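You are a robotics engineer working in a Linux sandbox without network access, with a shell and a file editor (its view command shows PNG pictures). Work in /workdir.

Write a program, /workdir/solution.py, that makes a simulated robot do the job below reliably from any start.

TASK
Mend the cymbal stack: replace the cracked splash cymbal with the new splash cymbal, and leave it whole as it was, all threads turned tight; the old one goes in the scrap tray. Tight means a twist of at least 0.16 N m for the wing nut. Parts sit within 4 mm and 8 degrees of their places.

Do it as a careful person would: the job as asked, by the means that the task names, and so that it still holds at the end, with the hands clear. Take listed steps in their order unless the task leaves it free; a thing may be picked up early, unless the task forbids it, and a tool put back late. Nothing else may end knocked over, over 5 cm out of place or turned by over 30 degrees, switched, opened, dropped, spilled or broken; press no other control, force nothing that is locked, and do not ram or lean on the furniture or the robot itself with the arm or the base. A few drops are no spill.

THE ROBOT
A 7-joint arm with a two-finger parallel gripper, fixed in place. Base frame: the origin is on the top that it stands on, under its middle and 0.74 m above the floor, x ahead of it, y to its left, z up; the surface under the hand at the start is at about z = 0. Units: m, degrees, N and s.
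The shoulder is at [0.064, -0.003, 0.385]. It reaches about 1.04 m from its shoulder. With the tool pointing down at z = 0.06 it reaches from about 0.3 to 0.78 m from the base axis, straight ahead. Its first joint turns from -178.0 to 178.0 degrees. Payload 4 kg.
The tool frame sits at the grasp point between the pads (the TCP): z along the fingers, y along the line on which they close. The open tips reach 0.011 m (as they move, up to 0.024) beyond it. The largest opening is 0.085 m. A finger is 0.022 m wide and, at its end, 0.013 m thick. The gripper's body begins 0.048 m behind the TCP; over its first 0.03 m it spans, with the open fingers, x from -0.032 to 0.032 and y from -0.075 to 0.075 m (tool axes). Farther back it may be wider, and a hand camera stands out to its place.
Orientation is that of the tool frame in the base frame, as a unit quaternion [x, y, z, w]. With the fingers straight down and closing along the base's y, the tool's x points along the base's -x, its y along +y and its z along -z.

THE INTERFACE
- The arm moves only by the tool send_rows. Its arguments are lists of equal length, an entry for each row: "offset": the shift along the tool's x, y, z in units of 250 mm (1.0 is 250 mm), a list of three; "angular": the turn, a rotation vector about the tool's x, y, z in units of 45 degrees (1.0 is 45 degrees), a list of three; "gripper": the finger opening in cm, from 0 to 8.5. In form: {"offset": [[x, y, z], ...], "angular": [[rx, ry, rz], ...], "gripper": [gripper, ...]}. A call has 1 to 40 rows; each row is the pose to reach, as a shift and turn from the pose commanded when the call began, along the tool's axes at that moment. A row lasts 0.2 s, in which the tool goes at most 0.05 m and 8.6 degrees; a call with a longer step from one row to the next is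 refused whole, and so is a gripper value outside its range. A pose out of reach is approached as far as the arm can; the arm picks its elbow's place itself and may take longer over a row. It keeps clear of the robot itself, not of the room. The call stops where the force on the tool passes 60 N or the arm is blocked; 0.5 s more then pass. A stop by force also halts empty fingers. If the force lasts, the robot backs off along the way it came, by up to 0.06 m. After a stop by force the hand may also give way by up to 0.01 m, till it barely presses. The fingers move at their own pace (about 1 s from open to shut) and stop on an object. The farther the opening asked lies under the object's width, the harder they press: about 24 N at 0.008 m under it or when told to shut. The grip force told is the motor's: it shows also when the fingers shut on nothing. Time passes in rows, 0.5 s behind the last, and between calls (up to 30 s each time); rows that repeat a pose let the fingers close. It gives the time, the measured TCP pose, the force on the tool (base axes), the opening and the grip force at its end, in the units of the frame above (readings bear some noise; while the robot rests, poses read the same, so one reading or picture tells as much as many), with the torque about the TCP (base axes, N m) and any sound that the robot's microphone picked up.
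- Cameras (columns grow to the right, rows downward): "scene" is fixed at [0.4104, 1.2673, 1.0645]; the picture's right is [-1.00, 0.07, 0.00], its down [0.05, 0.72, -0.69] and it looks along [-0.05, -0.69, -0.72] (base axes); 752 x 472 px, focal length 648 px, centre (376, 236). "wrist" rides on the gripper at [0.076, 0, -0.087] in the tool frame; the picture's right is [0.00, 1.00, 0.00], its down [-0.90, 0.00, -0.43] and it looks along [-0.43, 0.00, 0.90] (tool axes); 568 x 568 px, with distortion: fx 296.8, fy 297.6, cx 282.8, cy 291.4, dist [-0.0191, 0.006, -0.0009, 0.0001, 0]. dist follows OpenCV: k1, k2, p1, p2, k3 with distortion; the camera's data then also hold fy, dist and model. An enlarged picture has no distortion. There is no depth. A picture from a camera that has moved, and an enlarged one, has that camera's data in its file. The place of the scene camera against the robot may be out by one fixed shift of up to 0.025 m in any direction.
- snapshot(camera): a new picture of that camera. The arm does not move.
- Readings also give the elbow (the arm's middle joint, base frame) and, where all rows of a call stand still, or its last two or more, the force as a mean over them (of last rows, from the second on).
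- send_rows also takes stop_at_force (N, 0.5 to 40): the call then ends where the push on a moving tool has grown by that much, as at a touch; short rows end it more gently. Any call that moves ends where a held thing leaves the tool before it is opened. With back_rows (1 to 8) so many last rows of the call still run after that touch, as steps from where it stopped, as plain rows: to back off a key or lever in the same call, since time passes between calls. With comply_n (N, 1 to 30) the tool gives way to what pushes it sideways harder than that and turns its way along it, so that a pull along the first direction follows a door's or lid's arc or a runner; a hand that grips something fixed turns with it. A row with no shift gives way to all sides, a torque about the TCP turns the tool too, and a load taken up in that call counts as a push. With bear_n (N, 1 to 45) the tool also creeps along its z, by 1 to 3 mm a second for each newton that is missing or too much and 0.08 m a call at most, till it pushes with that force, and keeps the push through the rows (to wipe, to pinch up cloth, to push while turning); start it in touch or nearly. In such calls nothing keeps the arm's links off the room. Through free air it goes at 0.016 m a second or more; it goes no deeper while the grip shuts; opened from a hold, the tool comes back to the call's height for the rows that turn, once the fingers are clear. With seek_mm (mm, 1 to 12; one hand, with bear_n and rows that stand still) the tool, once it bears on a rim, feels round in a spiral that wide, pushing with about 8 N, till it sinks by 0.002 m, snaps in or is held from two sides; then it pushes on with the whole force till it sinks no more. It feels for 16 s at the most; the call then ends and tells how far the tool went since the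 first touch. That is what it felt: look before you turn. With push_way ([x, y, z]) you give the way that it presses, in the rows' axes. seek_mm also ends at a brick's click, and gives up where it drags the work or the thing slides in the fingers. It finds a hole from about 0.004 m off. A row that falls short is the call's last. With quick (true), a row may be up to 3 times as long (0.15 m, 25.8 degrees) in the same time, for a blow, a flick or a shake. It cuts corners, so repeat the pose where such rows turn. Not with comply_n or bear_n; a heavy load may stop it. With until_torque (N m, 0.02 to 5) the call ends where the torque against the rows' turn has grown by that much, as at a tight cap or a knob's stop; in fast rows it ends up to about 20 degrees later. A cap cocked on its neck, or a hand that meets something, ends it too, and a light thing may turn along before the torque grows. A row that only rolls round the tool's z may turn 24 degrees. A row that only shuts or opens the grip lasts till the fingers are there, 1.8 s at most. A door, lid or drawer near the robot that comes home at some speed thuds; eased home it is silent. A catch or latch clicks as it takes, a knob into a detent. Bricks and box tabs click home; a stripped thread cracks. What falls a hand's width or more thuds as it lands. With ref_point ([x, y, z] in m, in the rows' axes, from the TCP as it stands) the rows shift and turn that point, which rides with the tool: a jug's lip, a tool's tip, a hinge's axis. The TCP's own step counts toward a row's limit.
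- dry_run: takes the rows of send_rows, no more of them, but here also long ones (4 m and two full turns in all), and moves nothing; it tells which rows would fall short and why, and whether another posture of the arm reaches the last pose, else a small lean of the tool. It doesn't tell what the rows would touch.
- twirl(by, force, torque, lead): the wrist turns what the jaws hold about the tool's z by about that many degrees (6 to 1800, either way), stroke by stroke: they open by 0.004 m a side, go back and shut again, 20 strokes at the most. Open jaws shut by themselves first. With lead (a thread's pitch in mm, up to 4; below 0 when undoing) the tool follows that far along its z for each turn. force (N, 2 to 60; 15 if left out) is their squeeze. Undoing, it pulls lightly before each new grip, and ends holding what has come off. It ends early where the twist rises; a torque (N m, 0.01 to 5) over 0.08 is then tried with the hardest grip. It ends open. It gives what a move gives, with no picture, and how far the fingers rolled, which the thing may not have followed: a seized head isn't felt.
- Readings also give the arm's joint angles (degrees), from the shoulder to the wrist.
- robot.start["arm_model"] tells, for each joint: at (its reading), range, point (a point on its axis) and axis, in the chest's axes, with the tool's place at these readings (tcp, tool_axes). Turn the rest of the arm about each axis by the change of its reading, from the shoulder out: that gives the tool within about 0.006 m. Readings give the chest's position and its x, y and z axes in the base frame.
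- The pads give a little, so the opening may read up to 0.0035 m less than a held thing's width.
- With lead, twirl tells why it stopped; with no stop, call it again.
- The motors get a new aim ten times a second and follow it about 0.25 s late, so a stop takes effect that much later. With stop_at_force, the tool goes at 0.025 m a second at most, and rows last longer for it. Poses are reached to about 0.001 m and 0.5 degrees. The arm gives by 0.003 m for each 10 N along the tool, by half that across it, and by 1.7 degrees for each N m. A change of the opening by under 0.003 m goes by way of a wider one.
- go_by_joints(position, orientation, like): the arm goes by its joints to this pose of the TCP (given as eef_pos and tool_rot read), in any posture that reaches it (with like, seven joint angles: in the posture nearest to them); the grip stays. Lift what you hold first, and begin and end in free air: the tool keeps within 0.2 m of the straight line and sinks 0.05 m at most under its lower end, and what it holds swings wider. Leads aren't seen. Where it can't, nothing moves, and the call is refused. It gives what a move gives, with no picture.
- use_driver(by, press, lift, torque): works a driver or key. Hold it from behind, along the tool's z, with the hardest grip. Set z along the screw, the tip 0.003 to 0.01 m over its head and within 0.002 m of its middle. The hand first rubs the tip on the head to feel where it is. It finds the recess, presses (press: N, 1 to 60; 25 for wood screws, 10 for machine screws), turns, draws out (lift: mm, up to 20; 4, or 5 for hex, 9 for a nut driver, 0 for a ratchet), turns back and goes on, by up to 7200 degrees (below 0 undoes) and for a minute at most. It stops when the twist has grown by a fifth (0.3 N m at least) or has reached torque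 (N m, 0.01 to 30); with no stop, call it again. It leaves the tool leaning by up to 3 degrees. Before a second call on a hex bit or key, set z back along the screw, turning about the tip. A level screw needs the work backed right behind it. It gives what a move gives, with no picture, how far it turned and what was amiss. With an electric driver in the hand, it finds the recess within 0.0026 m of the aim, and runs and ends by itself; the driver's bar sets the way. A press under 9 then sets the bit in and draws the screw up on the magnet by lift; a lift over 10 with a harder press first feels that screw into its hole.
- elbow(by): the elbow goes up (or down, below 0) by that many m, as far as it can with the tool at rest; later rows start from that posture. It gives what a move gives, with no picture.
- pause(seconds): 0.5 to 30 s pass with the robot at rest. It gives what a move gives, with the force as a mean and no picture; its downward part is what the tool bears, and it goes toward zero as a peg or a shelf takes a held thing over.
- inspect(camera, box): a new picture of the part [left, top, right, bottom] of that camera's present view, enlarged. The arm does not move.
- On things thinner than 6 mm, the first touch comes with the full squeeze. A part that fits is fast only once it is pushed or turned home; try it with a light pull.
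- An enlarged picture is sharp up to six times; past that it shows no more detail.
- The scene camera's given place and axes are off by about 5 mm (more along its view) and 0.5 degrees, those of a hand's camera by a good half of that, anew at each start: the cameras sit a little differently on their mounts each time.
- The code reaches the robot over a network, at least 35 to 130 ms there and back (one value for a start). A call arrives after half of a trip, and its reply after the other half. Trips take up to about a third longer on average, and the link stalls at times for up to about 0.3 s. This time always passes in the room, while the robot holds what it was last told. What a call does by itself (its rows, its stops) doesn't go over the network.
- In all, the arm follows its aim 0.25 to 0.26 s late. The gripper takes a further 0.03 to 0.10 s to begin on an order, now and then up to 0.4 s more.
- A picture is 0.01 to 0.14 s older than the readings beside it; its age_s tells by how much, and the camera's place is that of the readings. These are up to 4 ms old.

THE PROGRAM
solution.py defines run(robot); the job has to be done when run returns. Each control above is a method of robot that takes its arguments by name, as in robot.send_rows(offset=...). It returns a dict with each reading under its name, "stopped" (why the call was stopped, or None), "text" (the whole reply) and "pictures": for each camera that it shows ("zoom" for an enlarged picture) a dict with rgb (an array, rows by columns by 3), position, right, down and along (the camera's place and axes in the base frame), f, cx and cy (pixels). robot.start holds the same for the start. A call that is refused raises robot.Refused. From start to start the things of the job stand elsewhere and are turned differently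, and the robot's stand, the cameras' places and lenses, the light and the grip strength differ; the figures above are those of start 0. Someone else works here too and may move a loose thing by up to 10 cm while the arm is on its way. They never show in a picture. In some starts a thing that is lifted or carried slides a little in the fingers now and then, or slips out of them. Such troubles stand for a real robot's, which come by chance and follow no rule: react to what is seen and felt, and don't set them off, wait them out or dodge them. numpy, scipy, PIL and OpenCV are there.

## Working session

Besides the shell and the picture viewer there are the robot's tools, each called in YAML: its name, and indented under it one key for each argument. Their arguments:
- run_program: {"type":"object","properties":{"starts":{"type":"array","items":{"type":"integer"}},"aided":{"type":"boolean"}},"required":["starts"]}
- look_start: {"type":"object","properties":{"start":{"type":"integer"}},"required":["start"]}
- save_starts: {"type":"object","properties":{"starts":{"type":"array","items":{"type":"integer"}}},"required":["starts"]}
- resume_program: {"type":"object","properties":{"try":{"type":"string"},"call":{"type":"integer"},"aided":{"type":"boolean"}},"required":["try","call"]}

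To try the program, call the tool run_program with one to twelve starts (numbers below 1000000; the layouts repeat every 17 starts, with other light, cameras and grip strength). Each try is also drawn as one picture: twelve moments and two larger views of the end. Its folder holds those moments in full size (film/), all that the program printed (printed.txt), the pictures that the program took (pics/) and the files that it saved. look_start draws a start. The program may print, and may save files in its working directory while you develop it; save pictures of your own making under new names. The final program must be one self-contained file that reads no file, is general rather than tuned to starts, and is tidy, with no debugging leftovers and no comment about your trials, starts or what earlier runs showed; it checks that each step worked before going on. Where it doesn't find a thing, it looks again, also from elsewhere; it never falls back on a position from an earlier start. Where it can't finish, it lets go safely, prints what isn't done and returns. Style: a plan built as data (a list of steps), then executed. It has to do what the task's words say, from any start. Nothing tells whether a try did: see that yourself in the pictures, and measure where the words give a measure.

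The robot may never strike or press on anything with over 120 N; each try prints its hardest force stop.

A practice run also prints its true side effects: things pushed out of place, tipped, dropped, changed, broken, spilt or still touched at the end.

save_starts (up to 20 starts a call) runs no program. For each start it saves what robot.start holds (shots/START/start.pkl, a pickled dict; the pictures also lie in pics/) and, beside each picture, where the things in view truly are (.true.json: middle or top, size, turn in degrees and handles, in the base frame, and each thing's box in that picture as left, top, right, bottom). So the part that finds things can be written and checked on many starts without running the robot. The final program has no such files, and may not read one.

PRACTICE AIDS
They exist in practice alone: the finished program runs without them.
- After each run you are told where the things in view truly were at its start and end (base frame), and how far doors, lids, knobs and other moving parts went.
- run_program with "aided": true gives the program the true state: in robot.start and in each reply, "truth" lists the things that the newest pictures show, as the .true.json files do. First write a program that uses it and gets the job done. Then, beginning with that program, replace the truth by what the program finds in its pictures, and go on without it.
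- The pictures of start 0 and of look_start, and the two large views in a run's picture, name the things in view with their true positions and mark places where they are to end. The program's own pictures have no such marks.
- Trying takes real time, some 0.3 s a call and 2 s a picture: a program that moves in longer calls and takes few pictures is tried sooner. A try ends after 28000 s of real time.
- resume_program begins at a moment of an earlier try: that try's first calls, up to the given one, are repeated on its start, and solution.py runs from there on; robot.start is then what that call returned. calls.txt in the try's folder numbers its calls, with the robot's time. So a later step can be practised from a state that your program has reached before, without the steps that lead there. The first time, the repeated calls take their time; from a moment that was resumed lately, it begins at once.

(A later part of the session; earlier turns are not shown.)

```bash
cd /workdir && cat src/e_parts.py dev/probe.py dev/lib.py dev/tr.sh
```

```text
class Eye:
    """The robot's cameras."""

    def __init__(self, robot, arm):
        self.robot, self.arm = robot, arm
        picture = robot.start["pictures"]["wrist"]
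        place, axes = camera_pose(picture)
        self.mount = arm.tool.T @ (place - arm.tcp), arm.tool.T @ axes
        self.whole = self.view(picture)

    def view(self, picture):
        view = View(picture, self.mount, self.arm.tcp, self.arm.tool)
        view.hide_hand(self.arm.gap)
        return view

    def room(self):
        picture = self.robot.snapshot(camera="scene")["pictures"]["scene"]
        return View(picture, camera_pose(picture))

    def look(self, point=None, radius=None):
        """A picture from the hand: the whole view, or an enlarged one of what lies round a point."""
        if point is None:
            return self.view(self.robot.snapshot(camera="wrist")["pictures"]["wrist"])
        self.whole.tcp, self.whole.tool = self.arm.tcp, self.arm.tool
        self.whole.remount(self.mount)
        size, middle = min(self.whole.clear.shape), self.whole.project(point)
        reach = np.abs(self.whole.project(circle(point, radius, self.whole.axes)) - middle).max()
        side = int(np.clip(2 * reach, size / 6, size))
        left, top = np.clip(middle - side / 2, 0, size - side).astype(int).tolist()
        reply = self.robot.inspect(camera="wrist", box=[left, top, left + side, top + side])
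        return self.view(reply["pictures"]["zoom"])


# ----------------------------------------------------------------------------------------------
# The parts

@dataclass(frozen=True)
class Part:
    """A part with a bore; its place is the middle of the bore's lower end."""
    name: str
    look: Round
    radius: float
    top: float
    seat: float


@dataclass(frozen=True)
class Knob(Part):
    """A part that is gripped from above, with the TCP so far over its place."""
    over: float
    opened: float
    shut: float
    width: float

    def spheres(self, hold):
        return np.array([[*(hold.bore + hold.axes[:, 2] * 0.012), self.radius]])


@dataclass(frozen=True)
class Dish(Part):
    """A cymbal: the height of its rim over its place, the pitch of pads that lie flat on its brim,
    how far past its middle it rocks, and how far the rim stays ahead of the TCP in a pinch."""
    rim: float
    brim: float
    pivot: float
    lead: float
    width: float = 0.002

    def rocked(self, place, heading, tilt):
        """The near point of the rim when that is lifted till the cymbal tilts so much."""
        arm = complex(self.radius + self.pivot, self.rim) * np.exp(1j * math.radians(tilt))
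        return place + ahead(heading) * (self.pivot - arm.real) + UP * arm.imag

    def spheres(self, hold):
        rim = circle(hold.bore + self.rim * hold.axes[:, 2], self.radius - 0.003, hold.axes, 20)
        brim = circle(hold.bore + self.rim * 0.6 * hold.axes[:, 2], self.radius * 0.6, hold.axes, 10)
        return np.vstack([np.c_[rim, [0.005] * 20], np.c_[brim, [0.008] * 10], [*hold.bore, 0.02]])


NUT = Knob("wing nut", NUT_LOOK, WING_RADIUS, NUT_HEIGHT, NUT_SEAT, over=0.027, opened=0.036, shut=0.0, width=0.022)
FELT = Knob("middle felt", FELT_LOOK, FELT_RADIUS, FELT_HEIGHT, FELT_SEAT, over=0.025, opened=0.052, shut=0.03, width=0.037)
CHIME = Dish("chime", CHIME_LOOK, CHIME_RADIUS, CHIME_HEIGHT, CHIME_SEAT, rim=0.0193, brim=16.0, pivot=CHIME_FOOT, lead=0.005)
OLD = Dish("cracked splash", OLD_LOOK, SPLASH_RADIUS, SHEET, SPLASH_SEAT, rim=-0.01475, brim=-9.6, pivot=0.018, lead=-0.005)
NEW = dataclasses.replace(OLD, name="new splash", look=NEW_LOOK)


@dataclass
class Hold:
    """A part in the fingers: its bore and its axes in tool axes, and which way up the hand is."""
    part: Part
    bore: np.ndarray
    axes: np.ndarray
    side: int = 1


@dataclass(frozen=True)
class Pinch:
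    """The hand at the rim of a cymbal that stands at a place."""
    dish: Dish
    place: np.ndarray
    heading: float
    pitch: float
    side: int
    lead: float

    @property
    def axes(self):
        return facing(self.heading, self.pitch, self.side)

    @property
    def tilt(self):
        """The cymbal's tilt when its brim lies flat between the pads."""
        return self.pitch - self.dish.brim

    def row(self, tilt, opening, slack=0.0, back=0.0, up=0.0):
        """The row that has the lower pad at the rim, or by slack under it, as far as the table allows."""
        _, across, forward = (self.axes * [1, self.side, 1]).T
        place = (self.dish.rocked(self.place, self.heading, tilt) - self.lead * forward
                 + (max(opening - SHEET, 0) / 2 - slack) * across - back * ahead(self.heading))
        lowest = TIP_REACH * -forward[2] + (opening / 2 + 0.011) * across[2] + 0.0008
        return at(place, max(place[2], lowest) + up), self.axes, opening

    def poses(self):
        rows = [self.row(0, 0.022, back=0.045, up=0.04), self.row(0, 0.022, back=0.04), self.row(0, 0.022),
                self.row(self.tilt, 0.0, up=0.08)]
        return [row[:2] for row in rows]

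    def hold(self):
        tcp = self.row(self.tilt, 0.0)[0]
        axes = turn(np.cross(UP, ahead(self.heading)) * self.tilt)
        pivot = self.dish.pivot * ahead(self.heading)
        return Hold(self.dish, self.axes.T @ (self.place + pivot - axes @ pivot - tcp), self.axes.T @ axes, self.side)


def spiral(step, rings):
    """Level offsets on a honeycomb, from the middle outward."""
    spots = [step * (i * ahead(0) + j * ahead(60)) for i, j in itertools.product(range(-rings, rings + 1), repeat=2)
             if abs(i + j) <= rings]
    return sorted(spots, key=lambda spot: (round(np.linalg.norm(spot) / step, 1), heading_of(spot)))




# ---- development probe ----
import pickle as _pk, json as _json, sys as _sys, time as _time, traceback as _tb
_run = run
class _Spy:
    def __init__(s, robot):
        s._r = robot; s.start = robot.start; s.Refused = robot.Refused; s.n = 0; s.f = open('trace.txt', 'w'); s.meta = []; s.t = 0; s.truth = {}; s.gos = []; s.last = robot.start
    def __getattr__(s, name):
        fn = getattr(s._r, name)
        def call(**kw):
            fr = _sys._getframe(1); who = []; job = None
            while fr:
                if fr.f_code.co_name not in ('send', 'call', 'run', '<listcomp>', '<genexpr>', 'bring', 'travel') and fr.f_globals is globals(): who.append(fr.f_code.co_name)
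                if isinstance(fr.f_locals.get('self'), Job): job = fr.f_locals['self']
                fr = fr.f_back
            who = '>'.join(who[::-1])
            try: o = fn(**kw)
            except s.Refused as e:
                s.f.write(f'REFUSED {who} {name} {e}\n'); s.f.flush(); raise
            s.n += 1; o0 = o
            if 'time' not in o: o = dict(s.last, pictures=o.get('pictures'), truth=o.get('truth'), text='')
            s.last = o; s.t = o['time']
            R = Rotation.from_quat(o['tool_rot']).as_matrix()
            ex = [l[:110] for l in o['text'].split('\n') if l and not l.startswith(('time', 'eef_pos', 'tool_rot', 'ft_force', 'torque', 'finger_gap', 'gripper_force', 'joint angles', 'elbow', 'chest', 'joints allow', 'truth', 'mean force'))]
            F = o.get('mean force', o['ft_force'])
            line = f"{s.n} {o['time']:.0f} {who} {np.round(np.array(o['eef_pos'])*1e3,1).tolist()} h{heading_of(R[:,1]):.0f} F{np.round(F,1).tolist()} T{o['torque'][2]} g{o['finger_gap']*1e3:.1f}/{o['gripper_force']:.0f}"
            if name == 'go_by_joints': line += f" q{np.round(o['joint angles']).astype(int).tolist()} dq{np.abs(np.array(o['joint angles'])-kw['like']).max():.0f}"
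            if o.get('pictures') and name in ('snapshot', 'inspect'):
                pic = list(o['pictures'].values())[0]
                tr = o.get('truth') or []
                s.meta.append(dict(n=s.n, who=who, cam=list(o['pictures'])[0], tcp=o['eef_pos'], rot=o['tool_rot'], gap=o['finger_gap'], truth=tr, f=pic['f'], cx=pic['cx'],
                                   mount=[m.tolist() for m in job.eye.mount] if job and hasattr(job, 'eye') else None, rod=None if job is None or getattr(job, 'rod', None) is None else job.rod.tolist(),
                                   hold=None if job is None or getattr(job, 'hold', None) is None else [job.hold.part.name, job.hold.bore.tolist(), job.hold.axes.tolist(), job.hold.side]))
                _json.dump(s.meta, open('meta.json', 'w'))
                line += ' PIC' + str(len(s.meta) - 1) + ' ' + ' '.join(f"{t['name'].split()[-1 if 'spl' not in t['name'] else 0]}{np.round(np.array(t.get('centre',t.get('top')))*1e3).astype(int).tolist()}/{t.get('tilt')}" for t in tr if any(k in t['name'] for k in ('splash', 'felt', 'chime', 'nut')))
            s.f.write(line + ' ' + ' | '.join(ex) + '\n'); s.f.flush()
            return o0
        return call
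def run(robot):
    spy = _Spy(robot)
    _spot = Round.spot
    def spot(self, *a, **k):
        r = _spot(self, *a, **k); spy.f.write(f'   spot r{self.rims[0][0]*1e3:.0f} {np.round(r.place*1e3,1).tolist()} {r.score:.2f} {r.heading}\n'); return r
    Round.spot = spot
    _go = Arm.go
    def go(self, *a, **k):
        room = self.planner.room
        if room.cells is not None and not hasattr(spy, 'mapped'):
            spy.mapped = 1; _pk.dump(dict(cells=room.cells[0, 0], table_margin=room.table_margin.astype('f4'), tall_distance=room.tall_distance.astype('f4'), unseen=room.unseen.astype('f4'), start={k: v for k, v in robot.start.items() if k != 'pictures'}), open('room.pkl', 'wb'))
        spy.gos.append(dict(n=spy.n, things=dict(room.things), tray=room.tray, wall=room.wall, load=self.planner.load, joints=self.joints, stations=[(x.poses, x.cost) for x in a[0]], k=k, a=a[1:])); _pk.dump(spy.gos, open('gos.pkl', 'wb'))
        t = _time.process_time(); r = _go(self, *a, **k); spy.f.write(f'   go cost {r.cost:.1f} of {len(a[0])} cpu {_time.process_time()-t:.1f}\n'); return r
    Arm.go = go
    def peek(name, before):
        fn = getattr(Job, name)
        def inhand(job):
            job.eye.look(); job.eye.look(job.bore(), job.hold.part.radius + 0.012)
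        def wrapped(self, *a, **k):
            if before: inhand(self)
            r = fn(self, *a, **k)
            if not before: inhand(self)
            return r
        setattr(Job, name, wrapped)
    for name in ('take_dish', 'take_knob', 'unscrew'): peek(name, False)
    peek('thread', True)
    _init = Trouble.__init__
    def init(self, *a): _init(self, *a); spy.f.write(f'   TROUBLE {a}\n')
    Trouble.__init__ = init
    try: _run(spy)
    except Exception: print(_tb.format_exc()[-900:]); spy.f.write(_tb.format_exc())
    spy.f.close()
import glob,pickle,sys,os,time
src=''.join(open(f).read() for f in sorted(glob.glob('/workdir/src/[a-y]_*.py')))
exec(compile(src,'sol','exec'))
np.set_printoptions(precision=2,suppress=True,linewidth=200)
def logs():
    for s in range(17):
        d=pickle.load(open(glob.glob(f'/workdir/runs/01[78]_start{s}/log.pkl')[0],'rb')); T={}
        for e in d['log']:
            for t in e['truth']: T.setdefault(t['name'],t)
        yield s,d,T
CAMERA_PLACE=np.array([0.076,0,-0.087]); CAMERA_AXES=np.array([[0.0, -0.9029, -0.4299], [1.0, 0.0, 0.0], [0.0, -0.4299, 0.9029]])
NOM=(CAMERA_PLACE,Rotation.from_matrix(CAMERA_AXES).as_matrix())
def mkview(e,mount=NOM):
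    v=View(e['pic'],mount,e['tcp'],e['tool']); v.hide_hand(e['gap']); return v
def tile(ims,n,path='/workdir/v/m.png',labels=None):
    ims=[np.ascontiguousarray(np.clip(m,0,255).astype(np.uint8)[...,::-1]) for m in ims]
    H=max(m.shape[0] for m in ims); W=max(m.shape[1] for m in ims)
    ims=[np.pad(m,((0,H-m.shape[0]),(0,W-m.shape[1]),(0,0))) for m in ims]
    for i,m in enumerate(ims): cv2.putText(m,str(labels[i] if labels else i),(3,14),0,0.5,(0,0,255),1)
    while len(ims)%n: ims.append(np.zeros_like(ims[0]))
    cv2.imwrite(path,np.vstack([np.hstack(ims[i:i+n]) for i in range(0,len(ims),n)]))
def dots(im,px,col=(0,255,0)):
    for p in np.round(px).astype(int).reshape(-1,2):
        if 0<=p[0]<im.shape[1] and 0<=p[1]<im.shape[0]: im[max(p[1]-1,0):p[1]+1,max(p[0]-1,0):p[0]+1]=col
import json
def loadpic(path):
    d=json.load(open(path.replace('.png','.json'))); d['rgb']=cv2.imread(path)[...,::-1].copy(); return d
def fileview(path,gap,mount=NOM):
    pic=loadpic(path); p,A=camera_pose(pic); tool=A@NOM[1].T
    v=View(pic,mount,p-tool@NOM[0],tool); v.hide_hand(gap); return v
def loadgo(folder,i=-1):
    R=pickle.load(open(folder+'/room.pkl','rb')); g=pickle.load(open(folder+'/gos.pkl','rb'))[i]
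    room=Room(); room.cells=R['cells'].reshape(1,1,2); room.table_margin,room.tall_distance,room.unseen=R['table_margin'],R['tall_distance'],R['unseen']
    room.things,room.tray,room.wall=g['things'],g['tray'],g['wall']; pl=Planner(Chain(R['start']),room); pl.load=g['load']
    return pl,g
def runpics(folder):
    meta=json.load(open(folder+'/meta.json')); calls=open(folder+'/calls.txt').read()
    files=sorted(f for f in glob.glob(folder+'/pics/*.png') if not os.path.basename(f).startswith('000'))
    files.sort(key=lambda f:int(os.path.basename(f).split('_')[0]))
    assert len(files)==len(meta),(len(files),len(meta))
    for m,f in zip(meta,files):
        m['file']=f; m['tcp']=np.array(m['tcp']); m['tool']=Rotation.from_quat(m['rot']).as_matrix()
        m['T']={}
        for t in m['truth']: m['T'].setdefault(t['name'],[]).append(t)
    return meta
def metaview(m,mount=None):
    pic=loadpic(m['file']); v=View(pic,mount or [np.array(x) for x in m['mount']],m['tcp'],m['tool']); v.hide_hand(m['gap']); return v
#!/bin/bash
# tr.sh run from to [exclude-regex]
awk -v a=$2 -v b=$3 '{ if ($1 ~ /^[0-9]+$/) n=$1; if (n>=a && n<=b) print }' /workdir/runs/$1/trace.txt | grep -vE "${4:-zzzz}" | sed -E 's/>shift>move|>move|>go>go/ /; s/stopped in row ([0-9]+): the (force|torque).*/STOP\1/; s/ PIC([0-9]+) .*/ PIC\1/; s/, /,/g; s/  +/ /g' | cut -c1-${W:-170}
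```

```bash
cd /workdir && cat src/f_job.py
```

```text
# ----------------------------------------------------------------------------------------------
# The job

class Job:
    """The steps of the job, with what is known of where each part is."""

    def __init__(self, robot):
        self.robot = robot
        self.room = Room()
        self.planner = Planner(Chain(robot.start), self.room)
        self.arm = Arm(robot, self.planner)
        self.eye = Eye(robot, self.arm)
        self.where = {NUT: "rod", CHIME: "rod", FELT: "rod", OLD: "rod", NEW: "holder"}
        self.places, self.lanes = {}, {}
        self.rod = self.hold = None
        self.wings = self.tare = self.wound = 0.0

    # Looking

    def look_down(self, place, height, radius=None, headings=range(0, 360, 30)):
        """A picture from so high above a place, with the fingers out of the way."""
        def station(heading):
            axes = facing(heading)
            return Station([(place + height * UP + 0.12 * height * axes[:, 0] - axes @ self.eye.mount[0], axes)], heading)
        self.arm.go([station(heading) for heading in headings])
        return self.eye.look() if radius is None else self.eye.look(place, radius)

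    def note(self, part, place):
        self.places[part] = place
        self.room.note(part.name, place, [(part.radius, place[2] + part.top)])
        if self.where[part] == "holder":
            self.room.note("holder", place, HOLDER_TIERS)

    def note_stack(self):
        self.room.note("stack", self.rod, STAND_TIERS + [(part.radius, part.seat + part.top)
                                                         for part, where in self.where.items() if where == "rod"])

    def note_tray(self, sighting):
        if sighting.score < 0.45:
            raise Trouble("the scrap tray is not to be seen")
        self.room.tray = sighting.place[:2], sighting.heading

    def lookouts(self):
        """Places over which the stack may be in view, the most likely first."""
        start, scene = at(self.arm.tcp, 0.0), self.eye.room()
        guesses = sorted((STACK_LOOK.spot(view, start, 0.45) for view in (self.eye.whole, scene)), key=lambda guess: -guess.score)
        tray = spot_tray([scene], start)
        middle = (start + tray.place) / 2 if tray.score > 0.3 else start
        places = [guess.place for guess in guesses if guess.score > 0.3] + [middle]
        places += [turn(UP * angle) @ middle for angle in (15, -15, 30, -30)]
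        return [place * np.clip(np.linalg.norm(place), 0.42, 0.6) / np.linalg.norm(place) for place in places]

    def survey(self):
        lookouts = self.lookouts()
        self.arm.move(at(self.arm.tcp, max(self.arm.tcp[2], 0.43)), opening=0.085)
        for place in lookouts:
            first = self.look_down(place, 0.53, headings=[heading_of(place), heading_of(place) + 180])
            stack = STACK_LOOK.spot(first, place, 0.35)
            if stack.score > 0.6:
                break
        else:
            raise Trouble("the cymbal stack is not to be seen")
        self.rod = stack.place
        self.note_stack()
        heading = heading_of(first.tool[:, 1])
        views = [first] if apart(place, self.rod) < 0.06 else [first, self.look_down(self.rod, 0.53, headings=[heading])]
        views.append(self.look_down(self.rod, 0.53, headings=[heading + 180]))
        for view in views:
            view.hide(np.vstack([circle(at(self.rod, z), SPLASH_RADIUS + 0.006, count=24) for z in (0.085, 0.115)]))
        self.room.chart(*map_table(views, self.rod))
        self.note_tray(spot_tray(views, self.rod))
        new = max((NEW_LOOK.spot(view, self.rod, 0.45, HOLDER_SEAT, [(self.rod, 0.1)]) for view in views), key=lambda new: new.score)
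        if new.score < 0.6:
            raise Trouble("the new splash is not to be seen")
        self.note(NEW, new.place)

    def measure(self):
        """Finds the rod and the hand camera's true mount from close pictures of the stack."""
        chime, heading = at(self.rod, CHIME_SEAT + CHIME_HEIGHT), heading_of(self.arm.tool[:, 1])
        rounds = []
        for swing, sense in itertools.product((0, 30, -30), (1, -1)):
            shots = [(0, [0.04, 0, 0.13]), (90, [0.05, 0.045, 0.09]), (180, [0.05, -0.045, 0.09]), (180, [0.01, 0, 0.065])]
            rounds.append(Station([(chime - facing(heading + swing + sense * angle) @ seen, facing(heading + swing + sense * angle))
                                   for angle, seen in shots]))
        views = []
        for pose in self.arm.go(rounds).poses:
            self.arm.move(*pose, rest=1)
            views.append(self.eye.look(chime - 0.02 * UP, 0.075))
        self.eye.mount, rod, agreement = calibrate(views, self.eye.mount, self.rod)
        if agreement < 0.45:
            raise Trouble("the pictures of the stack do not agree")
        self.rod = rod
        self.note_stack()
        self.wings = self.find_wings(views)

    def find_wings(self, views):
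        sightings = [NUT_LOOK.spot(view, self.rod, 0.002, NUT_SEAT) for view in views]
        mean = sum(sighting.score ** 2 * np.exp(2j * math.radians(sighting.heading)) for sighting in sightings)
        return math.degrees(np.angle(mean)) / 2

    def locate(self, part):
        """Looks for a loose part where it was left, then all round."""
        base = HOLDER_SEAT if self.where[part] == "holder" else 0.0
        last = at(self.places[part], base)
        for shift, heading in [(0.0, 0), (0.0, 180)] + [(0.13, heading) for heading in range(0, 360, 90)]:
            near = last + shift * ahead(heading)
            try:
                view = self.look_down(near, 0.34, 0.125 + part.radius, range(heading - 90, heading + 91, 30) if shift or heading else range(0, 360, 30))
            except Trouble:
                continue
            taken = [(self.rod, 0.06)] + [(place, other.radius) for other, place in self.places.items() if other is not part and place is not None]
            sighting = part.look.spot(view, near, 0.125, base, taken)
            if sighting.score > (0.35 if part is NUT else 0.5):
                self.note(part, part.look.refine(view, sighting.place))
                return sighting
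        raise Trouble(f"the {part.name} is not to be seen")

    def confirm(self, part):
        """A last close look before the fingers go down to a loose part."""
        place = self.places[part]
        view = self.eye.look(place + part.top * UP / 2, part.radius + 0.02)
        sighting = part.look.spot(view, place, 0.006, place[2])
        if sighting.score < 0.25:
            raise Trouble(f"the {part.name} is no longer where it was")
        return dataclasses.replace(sighting, place=part.look.refine(view, sighting.place))

    # Holding

    def took(self, hold):
        self.hold, self.where[hold.part] = hold, "hand"
        self.planner.load = hold.part.spheres(hold)
        self.places.pop(hold.part, None)
        self.room.things.pop(hold.part.name, None)
        self.note_stack()

    def left(self, where):
        self.where[self.hold.part] = where
        self.hold, self.planner.load = None, np.zeros((0, 4))
        self.note_stack()

    def holds(self, part):
        return self.arm.squeeze > 5 and 0.0012 < self.arm.gap and abs(self.arm.gap - part.width) < 0.005

    def shut_on(self, part):
        self.arm.grip(part.shut)
        if not self.holds(part):
            self.arm.grip(0.062)
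            self.arm.shift(0.05 * UP)
            raise Trouble(f"the fingers missed the {part.name}")

    def bore(self):
        return self.arm.tcp + self.arm.tool @ self.hold.bore

    def sink(self, height, step, force=3.0):
        """Lowers the held part till its bore is at that height; False where it touched on the way."""
        return self.arm.shift((height - self.bore()[2]) * UP, step=step, stop_at_force=force)

    def lift(self, height):
        self.arm.shift(max(height - self.bore()[2], 0.0) * UP, step=0.01)
        if not self.holds(self.hold.part):
            raise Slipped(f"the {self.hold.part.name} is not in the fingers")

    # Taking

    def take_knob(self, part):
        if self.where[part] == "rod":
            place, headings = at(self.rod, part.seat), range(0, 360, 30)
        else:
            sighting = self.locate(part)
            place = self.places[part]
            headings = (sighting.heading + 90, sighting.heading - 90) if part is NUT else range(0, 360, 30)
        self.arm.move(self.arm.place, opening=part.opened)
        grip = place + part.over * UP
        stations = [Station([(grip + rise * UP, facing(heading)) for rise in (0.065, 0.0)]) for heading in headings]
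        self.arm.go(stations, ignore=(part.name, "stack" if self.where[part] == "rod" else ""))
        if self.where[part] != "rod":
            place = self.confirm(part).place
            grip = place + part.over * UP
        self.arm.move(grip + 0.03 * UP)
        if not self.arm.move(grip, step=0.004, stop_at_force=4):
            self.arm.move(grip + 0.065 * UP)
            raise Trouble(f"the fingers touched something on the way to the {part.name}")
        self.arm.settle(grip)
        self.shut_on(part)
        self.took(Hold(part, self.arm.tool.T @ (place - self.arm.tcp) * [1, 0, 1], self.arm.tool.T))
        self.lift(place[2] + 0.075)

    def pinches(self, dish, where, place, sides=(1, -1), step=6):
        """Stations at the rim of a cymbal; a steeper hand spares the wrist, but tilts the cymbal more."""
        pitches = {"rod": (16.0,) if dish is CHIME else (-3.0, 3.0), "holder": (3.0, 9.0, 15.0, 21.0), "table": (40.0,)}[where]
        pinches = [Pinch(dish, place, heading_of(place) + swing, pitch, side, 0.009 if where == "table" else dish.lead)
                   for swing in range(-150, 151, step) for pitch in pitches for side in sides]
        return [Station(pinch.poses(), pinch, (pinch.pitch - pitches[0]) / (4 if where == "rod" else 8)) for pinch in pinches]

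    def take_dish(self, dish):
        where = self.where[dish]
        if where != "rod":
            self.locate(dish)
        place = at(self.rod, dish.seat) if where == "rod" else self.places[dish]
        self.arm.move(self.arm.place, opening=0.022)
        pinch = self.arm.go(self.pinches(dish, where, place), ignore=("stack",) if where == "rod" else (dish.name, where)).way
        if where != "rod":
            self.confirm(dish)
        ready = pinch.row(0, 0.022, slack=0.003, back=0.033)
        self.arm.move(*pinch.row(0, 0.022, slack=0.003, back=0.04, up=0.012))
        arrived = self.arm.move(*ready, step=0.004, stop_at_force=4)
        if arrived:
            self.arm.settle(ready[0])
            play = self.arm.place - ready[0]
            arrived = self.arm.move(pinch.row(0, 0.022, slack=0.003)[0] + play, step=0.004, stop_at_force=3)
        if not arrived:
            self.arm.move(*pinch.row(0, 0.022, back=0.045, up=0.004))
            self.arm.shift(0.04 * UP)
            raise Trouble(f"the fingers touched something on the way to the {dish.name}")
        rows = [pinch.row(tilt, 0.022) for tilt in np.linspace(0, pinch.tilt, int(pinch.tilt / 2.5) + 2)]
        rows += [pinch.row(pinch.tilt, opening) for opening in (0.017, 0.012, 0.012, 0.007, 0.0, 0.0, 0.0)]
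        self.arm.send([(place + play, axes, opening) for place, axes, opening in rows])
        if not self.holds(dish):
            self.leave_rim(pinch)
            raise Trouble(f"the fingers missed the {dish.name}")
        self.took(pinch.hold())
        self.lift(place[2] + 0.08)

    # Putting down

    def leave_rim(self, pinch):
        """Lets a pinched cymbal rock down on what it touches, and draws the fingers out."""
        play = self.arm.place - pinch.row(pinch.tilt, 0.0)[0]
        rows = [pinch.row(pinch.tilt, 0.013)] * 2
        rows += [pinch.row(tilt, 0.013) for tilt in np.linspace(pinch.tilt, 0, int(pinch.tilt / 2.5) + 2)]
        opening = 0.013 if pinch.place[2] < 0.01 else 0.022
        rows += [pinch.row(0, opening, slack=0.004, back=back) for back in (0, 0, 0.005, 0.01, 0.015, 0.02, 0.03, 0.04)]
        self.arm.send([(place + play, axes, opening) for place, axes, opening in rows])
        self.arm.move(pinch.row(0, opening, back=0.045, up=0.04)[0])

    def free_spots(self, part):
        """Places on the bare table round the stack, each with a cost that grows as it gets cramped, far or in the way."""
        cells = grid(self.rod, 0.35, 0.025).reshape(-1, 2)
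        spots = np.c_[cells, np.full(len(cells), 0.01)]
        room = np.minimum(self.room.lookup(self.room.table_margin, spots), self.room.distance(spots)) - part.radius
        cost = (np.maximum(0.07 - room, 0) / 0.03) ** 2 + (np.linalg.norm(cells - self.rod[:2], axis=1) / 0.25) ** 2
        for user, lane in self.lanes.items():
            if user is not part:
                aside = np.linalg.norm(cells[:, None] - lane[:, :2], axis=2) - part.radius
                cost += (np.maximum(0.04 - (outside(aside, lane[:, 2] - part.top) - lane[:, 3]).min(axis=1), 0) / 0.02) ** 2
        return [(at(cells[i], 0.0), cost[i]) for i in np.argsort(cost) if room[i] > 0.012]

    def chime_stations(self, sides):
        return [Station(station.poses[::-1], dataclasses.replace(station.way, lead=CHIME.lead), cost)
                for spot, cost in self.free_spots(CHIME)[:60] for station in self.pinches(CHIME, "table", spot, sides, 20)]

    def reserve(self):
        """Notes the lanes in which the arm will work low over the table, so that nothing gets parked in them."""
        def keep(user, stations, ignore):
            for station in self.planner.rank(stations, self.arm.joints, ignore)[:1]:
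                self.lanes[user] = self.planner.sweep(station)

        on_rod = self.pinches(OLD, "rod", at(self.rod, OLD.seat))
        keep(OLD, on_rod, ("stack",))
        keep(NEW, self.pinches(NEW, "holder", self.places[NEW]), (NEW.name, "holder", "stack"))
        keep("tray", self.tray_stations(on_rod[0].way.hold()), ("tray", "stack"))
        keep(CHIME, self.chime_stations((1, -1)), ())

    def park(self):
        part = self.hold.part
        if part is CHIME:
            stations = self.chime_stations((self.hold.side,))
        else:
            stations = [Station([(spot + (part.over + rise) * UP, facing(heading)) for rise in (0.06, 0.0)], cost=cost)
                        for spot, cost in self.free_spots(part)[:30] for heading in range(0, 360, 45)]
        station = self.arm.go(stations, ignore=(), level=self.level())
        self.sink(0.016, 0.02, 6)
        if self.sink(-0.006, 0.002) or self.bore()[2] > 0.006 + (0.008 if part is CHIME else 0):
            self.lift(0.07)
            raise Trouble(f"the {part.name} did not come down on the table")
        place = station.way.place if part is CHIME else at(self.bore(), 0.0)
        self.left("table")
        if part is CHIME:
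            self.leave_rim(station.way)
        else:
            self.arm.grip(part.opened)
            self.arm.shift(0.065 * UP)
        self.note(part, place)

    def level(self):
        """The tool direction that has to stay upright while the part is carried."""
        return self.hold.axes[:, 2] if self.hold.part is CHIME else None

    def tray_stations(self, hold):
        """Ways to bring the far edge of the held splash down on the floor of the tray, from above or from a side."""
        middle, turned = self.room.tray
        stations = []
        offsets = [0 * UP] + [0.014 * ahead(turned + angle) for angle in range(0, 360, 90)]
        for heading, pitch, offset in itertools.product(range(0, 360, 10), (22.0, 17.0), offsets):
            axes = facing(heading, pitch, hold.side)
            normal = axes @ hold.axes[:, 2]
            downhill = ahead(heading) * normal[2] - UP * (normal @ ahead(heading))
            far_edge = axes @ hold.bore + OLD.rim * normal + SPLASH_RADIUS * downhill
            tcp = at(middle, TRAY_FLOOR) + offset + (SPLASH_RADIUS - 0.003) * ahead(heading) - far_edge
            way = [tcp + 0.07 * UP - 0.03 * ahead(heading) + 5 * offset, tcp + 0.012 * UP + 2.5 * offset, tcp + 0.007 * UP,
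                   at(tcp - 0.07 * ahead(heading), 0.08)]
            if offset @ ahead(heading) < 0.001:
                stations.append(Station([(place, axes) for place in way], heading, 1.5 * offset.any() + (22 - pitch) / 3))
        return stations

    def scrap(self):
        station = self.arm.go(self.tray_stations(self.hold), ignore=("tray",))
        self.arm.move(*station.poses[1], step=0.015, stop_at_force=3)
        self.arm.move(*station.poses[2], step=0.004, stop_at_force=2)
        self.arm.move(station.poses[2][0] - 0.013 * UP, step=0.002, stop_at_force=2)
        self.left("tray")
        back, touch = -ahead(station.way), self.arm.place
        self.arm.grip(0.016)
        for place in (touch + 0.012 * back - 0.012 * UP, at(touch + 0.03 * back, 0.062), at(touch + 0.06 * back, 0.062)):
            self.arm.move(place, step=0.004, stop_at_force=5)
        self.arm.move(at(touch + 0.09 * back, 0.15))

    def thread(self):
        """Lowers the held part over the rod, feeling round for its bore."""
        part = self.hold.part
        depth = ROD_TOP - (0.004 if part is NUT else 0.009)
        for offset in spiral(0.002 if isinstance(part, Dish) else 0.0016, 2):
            self.arm.settle(at(self.rod + offset, ROD_TOP + 0.004), self.hold.bore)
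            if self.sink(depth, 0.001) or (part is NUT and self.bore()[2] < depth + 0.001):
                return
            self.lift(ROD_TOP + 0.004)
        self.lift(0.19)
        raise Trouble(f"the {part.name} does not go over the rod")

    def stack(self):
        hold, part = self.hold, self.hold.part
        seat = at(self.rod, part.seat)
        if isinstance(part, Dish):
            stations = self.pinches(part, "rod", seat, (hold.side,))
            for station in stations:
                station.poses = [(at(self.rod, 0.19) - station.way.axes @ hold.bore, station.way.axes)] + station.poses[2::-1]
        else:
            stations = [Station([(at(self.rod, z + part.over), facing(heading)) for z in (0.19, part.seat)]) for heading in range(0, 360, 30)]
        station = self.arm.go(stations, ignore=("stack",), level=self.level())
        self.thread()
        if not self.sink(part.seat + 0.006, 0.004) or self.sink(part.seat - 0.004, 0.001):
            self.lift(0.19)
            raise Trouble(f"the {part.name} does not seat")
        self.left("rod")
        if isinstance(part, Dish):
            self.leave_rim(station.way)
        else:
            self.arm.grip(part.opened)
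            self.arm.move(at(self.rod, 0.22))

    # The nut

    def at_nut(self, height, heading):
        return at(self.rod, height + NUT.over), facing(heading)

    def wind(self, by, angle=23.0, **options):
        """Turns the nut by so many degrees along its thread (above 0 undoes it); False where that was cut short."""
        rows = self.arm.line(self.arm.place + THREAD_PITCH * by / 360 * UP, turn(UP * by) @ self.arm.axes, angle=angle)
        place, heading = self.arm.place, heading_of(self.arm.axes[:, 1])
        done = self.arm.send(rows, **options)
        self.wound += abs(by) if done else abs((heading_of(self.arm.tool[:, 1]) - heading - by / 2 + 180) % 360 - 180 + by / 2)
        if not done:
            self.arm.place, self.arm.axes = at(place, self.arm.place[2]), facing(heading_of(self.arm.tool[:, 1]))
        return done

    def grip_anew(self, sense):
        """Lets go of the nut, turns back by half a turn and grips it again."""
        self.arm.move(self.arm.place, opening=0.062)
        self.arm.send([(self.arm.place, turn(UP * -sense * 22.5 * k) @ self.arm.axes, 0.062) for k in range(1, 9)])
        self.wound -= 180
        self.shut_on(NUT)

    def nut_is_fast(self):
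        """Tries the nut with a light pull."""
        place = self.arm.place
        self.arm.move(place, rest=3)
        rest, fast = self.arm.force[2], False
        for rise in (0.0015, 0.003, 0.0045):
            self.arm.move(place + rise * UP, rest=3)
            fast = self.arm.force[2] - rest < -2.5
            if fast:
                break
        self.arm.move(place)
        return fast

    def unscrew(self):
        stations = []
        for heading, done in itertools.product((self.wings + 90, self.wings - 90), range(0, 101, 20)):
            headings = (heading, heading + 90 - done / 2, heading + 180 - done, heading + 90 - done, heading - done)
            stations.append(Station([self.at_nut(0.19, heading)] + [self.at_nut(NUT_SEAT, h) for h in headings], done, done / 200))
        self.arm.move(self.arm.place, opening=NUT.opened)
        station = self.arm.go(stations, ignore=("stack",))
        grip = station.poses[1][0]
        self.arm.move(grip + 0.028 * UP)
        if not self.arm.move(grip, step=0.004, stop_at_force=4):
            self.arm.move(*station.poses[0])
            raise Trouble("the fingers touched the nut from above")
        self.arm.settle(grip)
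        self.shut_on(NUT)
        self.wound = station.way
        self.wind(50, angle=8.0)
        strokes = round(2 * (THREAD_TOP - NUT_SEAT) / THREAD_PITCH)
        for stroke in range(2 * strokes):
            self.wind(180 - self.wound)
            if stroke >= strokes - 2 and not self.nut_is_fast():
                break
            self.grip_anew(1)
        else:
            raise Trouble("the nut does not come off")
        self.took(Hold(NUT, self.arm.tool.T @ (at(self.rod, self.arm.tcp[2] - NUT.over) - self.arm.tcp) * [1, 0, 1], self.arm.tool.T))
        self.lift(0.19)

    def twist(self, samples=4):
        """The torque about the rod, as a mean."""
        return np.mean([self.arm.read(self.robot.pause(seconds=0.5))["torque"][2] for _ in range(samples)])

    def screw_on(self):
        stations = [Station([self.at_nut(0.19, heading)] + [self.at_nut(NUT_SEAT, heading - angle) for angle in (0, 90, 180)])
                    for heading in range(0, 360, 15)]
        self.arm.go(stations, ignore=("stack",))
        self.tare = self.twist()
        self.thread()
        self.sink(THREAD_TOP - 0.004, 0.001, 4)
        self.left("rod")
        self.wound = 0.0
        self.arm.settle(at(self.rod, self.arm.tcp[2]))
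        for _ in range(6):
            self.wind(self.wound - 180, angle=15.0, bear_n=4)
            self.arm.place = at(self.arm.place, self.arm.tcp[2])
            fast = self.nut_is_fast()
            self.grip_anew(-1)
            if fast:
                return
        raise Trouble("the nut does not take the thread")

    def tighten(self):
        for _ in range(20):
            near = self.arm.tcp[2] - NUT.over < NUT_SEAT + 0.002
            if not self.wind(self.wound - 180, angle=10.0 if near else 23.0, until_torque=0.1) and self.twist(2) - self.tare > 0.05:
                break
            if self.wound > 170:
                self.grip_anew(-1)
        for _ in range(25):
            if self.twist() - self.tare > 1.45 * TIGHT:
                break
            if self.wound > 174:
                self.grip_anew(-1)
            self.wind(-5)
        else:
            raise Trouble("the nut does not get tight")
        self.arm.grip(0.062)
        self.arm.move(at(self.rod, 0.24))

    # Steps

    def bring(self, part, goal):
        if self.where[part] == goal:
            return
        if self.hold is None:
            if part is NUT and self.where[part] == "rod":
                self.unscrew()
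            else:
                (self.take_dish if isinstance(part, Dish) else self.take_knob)(part)
        {"table": self.park, "tray": self.scrap, "rod": self.screw_on if part is NUT else self.stack}[goal]()

    def check(self):
        view = self.look_down(at(self.rod, NUT_SEAT), 0.25, 0.09)
        if STACK_LOOK.spot(view, self.rod, 0.004).score < 0.6:
            raise Trouble("the stack does not look whole")


PLAN = [
    ("find the stack, the new splash and the tray", Job.survey),
    ("measure the stack", Job.measure),
    ("keep a place free for the chime", Job.reserve),
    ("unscrew the wing nut and set it down", Job.bring, NUT, "table"),
    ("take off the chime with the top felt", Job.bring, CHIME, "table"),
    ("take off the middle felt", Job.bring, FELT, "table"),
    ("put the cracked splash in the scrap tray", Job.bring, OLD, "tray"),
    ("put the new splash on the rod", Job.bring, NEW, "rod"),
    ("put the middle felt back", Job.bring, FELT, "rod"),
    ("put the chime back with the top felt", Job.bring, CHIME, "rod"),
    ("start the wing nut on its thread", Job.bring, NUT, "rod"),
    ("turn the wing nut tight", Job.tighten),
    ("check the stack", Job.check),
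]


def run(robot):
    job = Job(robot)
    for number, (title, step, *arguments) in enumerate(PLAN):
        for _ in range(3):
            try:
                step(job, *arguments)
                break
            except Trouble as trouble:
                print(f"{title}: {trouble}")
                if isinstance(trouble, Slipped):
                    return
        else:
            print("Not done: " + "; ".join(entry[0] for entry in PLAN[number:]))
            return
```

```bash
cd /workdir && ls runs | tail -15; ls runs/021_start17; cat runs/021_start17/printed.txt; grep -n "TROUBLE" runs/021_start17/trace.txt; tail -1 runs/021_start17/trace.txt
```

```text
019_start8
020_start0
020_start8
021_start17
021_start18
021_start19
021_start21
021_start23
021_start24
021_start25
021_start26
021_start27
021_start28
021_start30
021_start31
calls.txt
film
film.png
gos.pkl
meta.json
pics
printed.txt
solution.py
trace.txt
put the new splash on the rod: the new splash does not seat
put the new splash on the rod: the new splash does not seat
turn the wing nut tight: the nut does not get tight
turn the wing nut tight: the nut does not get tight
turn the wing nut tight: the nut does not get tight
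Not done: turn the wing nut tight; check the stack
222:   TROUBLE ('the new splash does not seat',)
266:   TROUBLE ('the new splash does not seat',)
734:   TROUBLE ('the nut does not get tight',)
923:   TROUBLE ('the nut does not get tight',)
1112:   TROUBLE ('the nut does not get tight',)
   TROUBLE ('the nut does not get tight',)
```

```bash
cd /workdir && for s in 21 23 24 27 28 31; do echo == $s; grep -n "TROUBLE" runs/021_start$s/trace.txt; grep -E "^[0-9]+ [0-9]+ tighten" runs/021_start$s/trace.txt | tail -22 | sed -E 's/>shift>move|>move|>go>go/ /; s/stopped in row ([0-9]+): the (force|torque).*/STOP\1/; s/, /,/g' | awk '{print $1,$3,$4,$5,$6,$7,$8,$9}' | cut -c1-120; done 2>&1 | head -80
```

```text
== 21
422:   TROUBLE ('the stack does not look whole',)
427:   TROUBLE ('the stack does not look whole',)
432:   TROUBLE ('the stack does not look whole',)
355 tighten>twist [360.7,388.8,162.0] h-27 F[-0.2,0.1,-0.0] T-0.18 g20.4/43 
356 tighten>twist [360.7,388.8,162.1] h-26 F[-0.6,0.3,0.2] T-0.18 g20.4/43 
357 tighten>wind [360.7,388.8,162.0] h-29 F[0.3,1.3,0.0] T-0.26 g20.4/42 STOP2
358 tighten>twist [360.7,388.8,162.0] h-29 F[-0.1,0.3,0.0] T-0.27 g20.4/42 
359 tighten>twist [360.7,388.8,162.0] h-29 F[-0.0,0.2,0.0] T-0.25 g20.4/43 
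360 tighten>wind [360.7,388.8,162.0] h-31 F[0.2,0.1,0.6] T-0.24 g20.4/43 STOP2
361 tighten>twist [360.7,388.8,162.0] h-31 F[0.2,0.8,0.1] T-0.23 g20.4/42 
362 tighten>twist [360.7,388.8,162.0] h-30 F[-0.3,0.8,-0.1] T-0.18 g20.4/43 
363 tighten>wind [360.7,388.8,161.9] h-32 F[0.7,0.5,-0.1] T-0.29 g20.4/43 STOP2
364 tighten>twist [360.7,388.8,161.9] h-32 F[-0.0,0.7,-0.0] T-0.26 g20.4/43 
365 tighten>twist [360.6,388.8,161.9] h-31 F[0.2,0.5,-0.0] T-0.29 g20.4/43 
366 tighten>twist [360.6,388.8,161.9] h-31 F[-0.2,0.4,-0.1] T-0.28 g20.4/43 
367 tighten>twist [360.6,388.8,162.0] h-31 F[-0.4,0.4,0.0] T-0.23 g20.4/43 
368 tighten>twist [360.6,388.8,162.0] h-31 F[-0.8,0.5,0.1] T-0.16 g20.4/42 
369 tighten>twist [360.6,388.8,162.0] h-31 F[-0.2,0.2,0.2] T-0.13 g20.4/42 
370 tighten>wind [360.6,388.7,161.9] h-36 F[-0.4,0.1,-0.2] T0.29 g20.4/43 
371 tighten>twist [360.5,388.7,161.9] h-36 F[0.0,-0.6,0.5] T0.26 g20.4/42 
372 tighten>twist [360.5,388.7,161.9] h-36 F[0.2,-0.4,0.1] T0.23 g20.4/43 
373 tighten>twist [360.5,388.7,161.9] h-36 F[-0.2,0.2,0.1] T0.24 g20.4/43 
374 tighten>twist [360.5,388.7,161.9] h-36 F[-0.3,-0.0,0.2] T0.15 g20.4/42 
375 tighten>grip [360.5,388.5,161.5] h-36 F[0.0,0.0,0.0] T-0.01 g62.5/0 
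376 tighten [359.6,388.0,238.8] h-36 F[0.3,0.1,0.0] T0.02 g62.5/0 
== 23
274:   TROUBLE ('the chime does not seat',)
386:   TROUBLE ('a pose was out of reach',)
453:   TROUBLE ('the stack does not look whole',)
458:   TROUBLE ('the stack does not look whole',)
463:   TROUBLE ('the stack does not look whole',)
383 tighten>twist [389.7,-359.9,161.3] h67 F[-0.6,0.5,-0.3] T-0.13 g20.3/35 
384 tighten>twist [389.7,-359.9,161.3] h67 F[-1.4,0.6,-0.1] T-0.12 g20.3/35 
385 tighten>wind [389.8,-360.0,161.3] h66 F[1.5,-0.2,-0.2] T-0.04 g20.3/34 STOP2
386 tighten>twist [389.8,-360.0,161.3] h66 F[0.4,-0.4,0.3] T-0.01 g20.3/34 
387 tighten>twist [389.8,-360.0,161.3] h66 F[0.4,-0.3,-0.3] T-0.05 g20.3/35 
388 tighten>wind [389.6,-359.9,161.2] h65 F[0.0,0.3,0.1] T0.01 g20.5/35 STOP2
389 tighten>twist [389.6,-359.9,161.2] h65 F[-0.1,0.0,-0.1] T0.04 g20.4/35 
390 tighten>twist [389.6,-359.9,161.2] h65 F[-0.4,0.2,-0.1] T0.04 g20.4/35 
391 tighten>wind [389.7,-359.9,161.2] h64 F[-0.3,0.0,0.5] T0.13 g20.9/35 STOP2
392 tighten>twist [389.7,-359.9,161.2] h64 F[0.1,0.0,-0.2] T0.11 g20.9/34 
393 tighten>twist [389.7,-359.9,161.2] h64 F[0.1,-0.1,-0.0] T0.07 g20.9/35 
394 tighten>twist [389.7,-359.9,161.2] h64 F[0.1,-0.4,0.1] T0.09 g20.9/35 
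395 tighten>twist [389.7,-359.9,161.2] h64 F[-0.3,-0.3,0.2] T0.17 g20.9/34 
396 tighten>twist [389.7,-359.9,161.2] h64 F[0.3,-0.4,-0.3] T0.18 g20.9/35 
397 tighten>twist [389.7,-359.9,161.2] h64 F[0.1,-0.6,0.2] T0.18 g20.9/34 
398 tighten>wind [389.6,-360.0,161.2] h60 F[-1.3,1.0,0.9] T0.38 g21.4/35 
399 tighten>twist [389.6,-360.0,161.2] h60 F[-0.7,2.5,0.6] T0.37 g21.4/35 
400 tighten>twist [389.6,-360.0,161.2] h60 F[-0.7,2.6,0.1] T0.32 g21.4/34 
401 tighten>twist [389.6,-360.0,161.2] h60 F[-0.7,2.7,0.5] T0.31 g21.4/35 
402 tighten>twist [389.7,-360.0,161.2] h60 F[-0.5,2.4,0.5] T0.29 g21.4/35 
403 tighten>grip [389.8,-360.0,161.5] h59 F[-0.1,0.4,0.0] T0.01 g61.9/0 
404 tighten [389.9,-362.3,238.8] h59 F[0.2,-0.2,-0.3] T0.01 g61.9/0 
== 24
181:   TROUBLE ('the new splash is no longer where it was',)
407:   TROUBLE ('the stack does not look whole',)
412:   TROUBLE ('the stack does not look whole',)
417:   TROUBLE ('the stack does not look whole',)
335 tighten>wind [353.9,-325.0,161.2] h92 F[0.3,0.4,0.6] T-0.28 g20.5/41 STOP2
336 tighten>twist [353.9,-325.0,161.2] h92 F[0.1,0.2,0.6] T-0.27 g20.5/42 
337 tighten>twist [353.9,-324.9,161.2] h92 F[-0.0,0.2,-0.0] T-0.17 g20.5/42 
338 tighten>wind [354.0,-325.0,161.3] h90 F[0.1,0.0,-0.1] T-0.3 g20.5/41 STOP2
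339 tighten>twist [354.0,-325.0,161.2] h90 F[-0.4,-0.1,0.1] T-0.28 g20.5/42 
340 tighten>twist [354.0,-324.9,161.3] h90 F[-0.2,-0.1,-0.0] T-0.25 g20.5/42 
341 tighten>twist [354.0,-324.9,161.3] h91 F[-0.4,0.5,-0.1] T-0.16 g20.5/42 
342 tighten>twist [354.0,-324.9,161.3] h91 F[-0.2,0.6,0.5] T-0.16 g20.5/42 
343 tighten>twist [354.0,-324.9,161.3] h91 F[0.1,1.0,0.5] T-0.14 g20.5/42 
344 tighten>twist [354.0,-324.9,161.3] h91 F[0.0,0.4,-0.0] T-0.2 g20.5/42 
345 tighten>wind [354.1,-325.0,161.3] h86 F[1.3,-0.6,-0.5] T0.29 g20.5/42 
346 tighten>twist [354.1,-324.9,161.3] h86 F[0.7,-0.5,0.1] T0.18 g20.5/42 
347 tighten>twist [354.1,-324.9,161.3] h86 F[0.6,-0.6,0.0] T0.19 g20.5/42 
348 tighten>twist [354.1,-324.9,161.3] h86 F[0.8,-0.6,0.2] T0.19 g20.5/42 
349 tighten>twist [354.1,-324.9,161.3] h86 F[0.5,-0.4,0.3] T0.21 g20.5/42 
350 tighten>wind [354.1,-325.0,161.3] h82 F[0.7,-1.6,0.0] T0.34 g20.5/42 
351 tighten>twist [354.1,-325.0,161.3] h82 F[0.2,-0.7,-0.1] T0.29 g20.5/42 
352 tighten>twist [354.2,-325.0,161.3] h82 F[0.4,-1.0,-0.1] T0.24 g20.5/42 
353 tighten>twist [354.2,-325.0,161.3] h82 F[-0.0,-1.1,0.1] T0.28 g20.5/42 
354 tighten>twist [354.2,-325.0,161.3] h81 F[0.1,-0.7,0.0] T0.3 g20.5/42 
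355 tighten>grip [354.1,-325.0,161.2] h81 F[0.1,0.0,-0.1] T0.01 g61.7/0 
```

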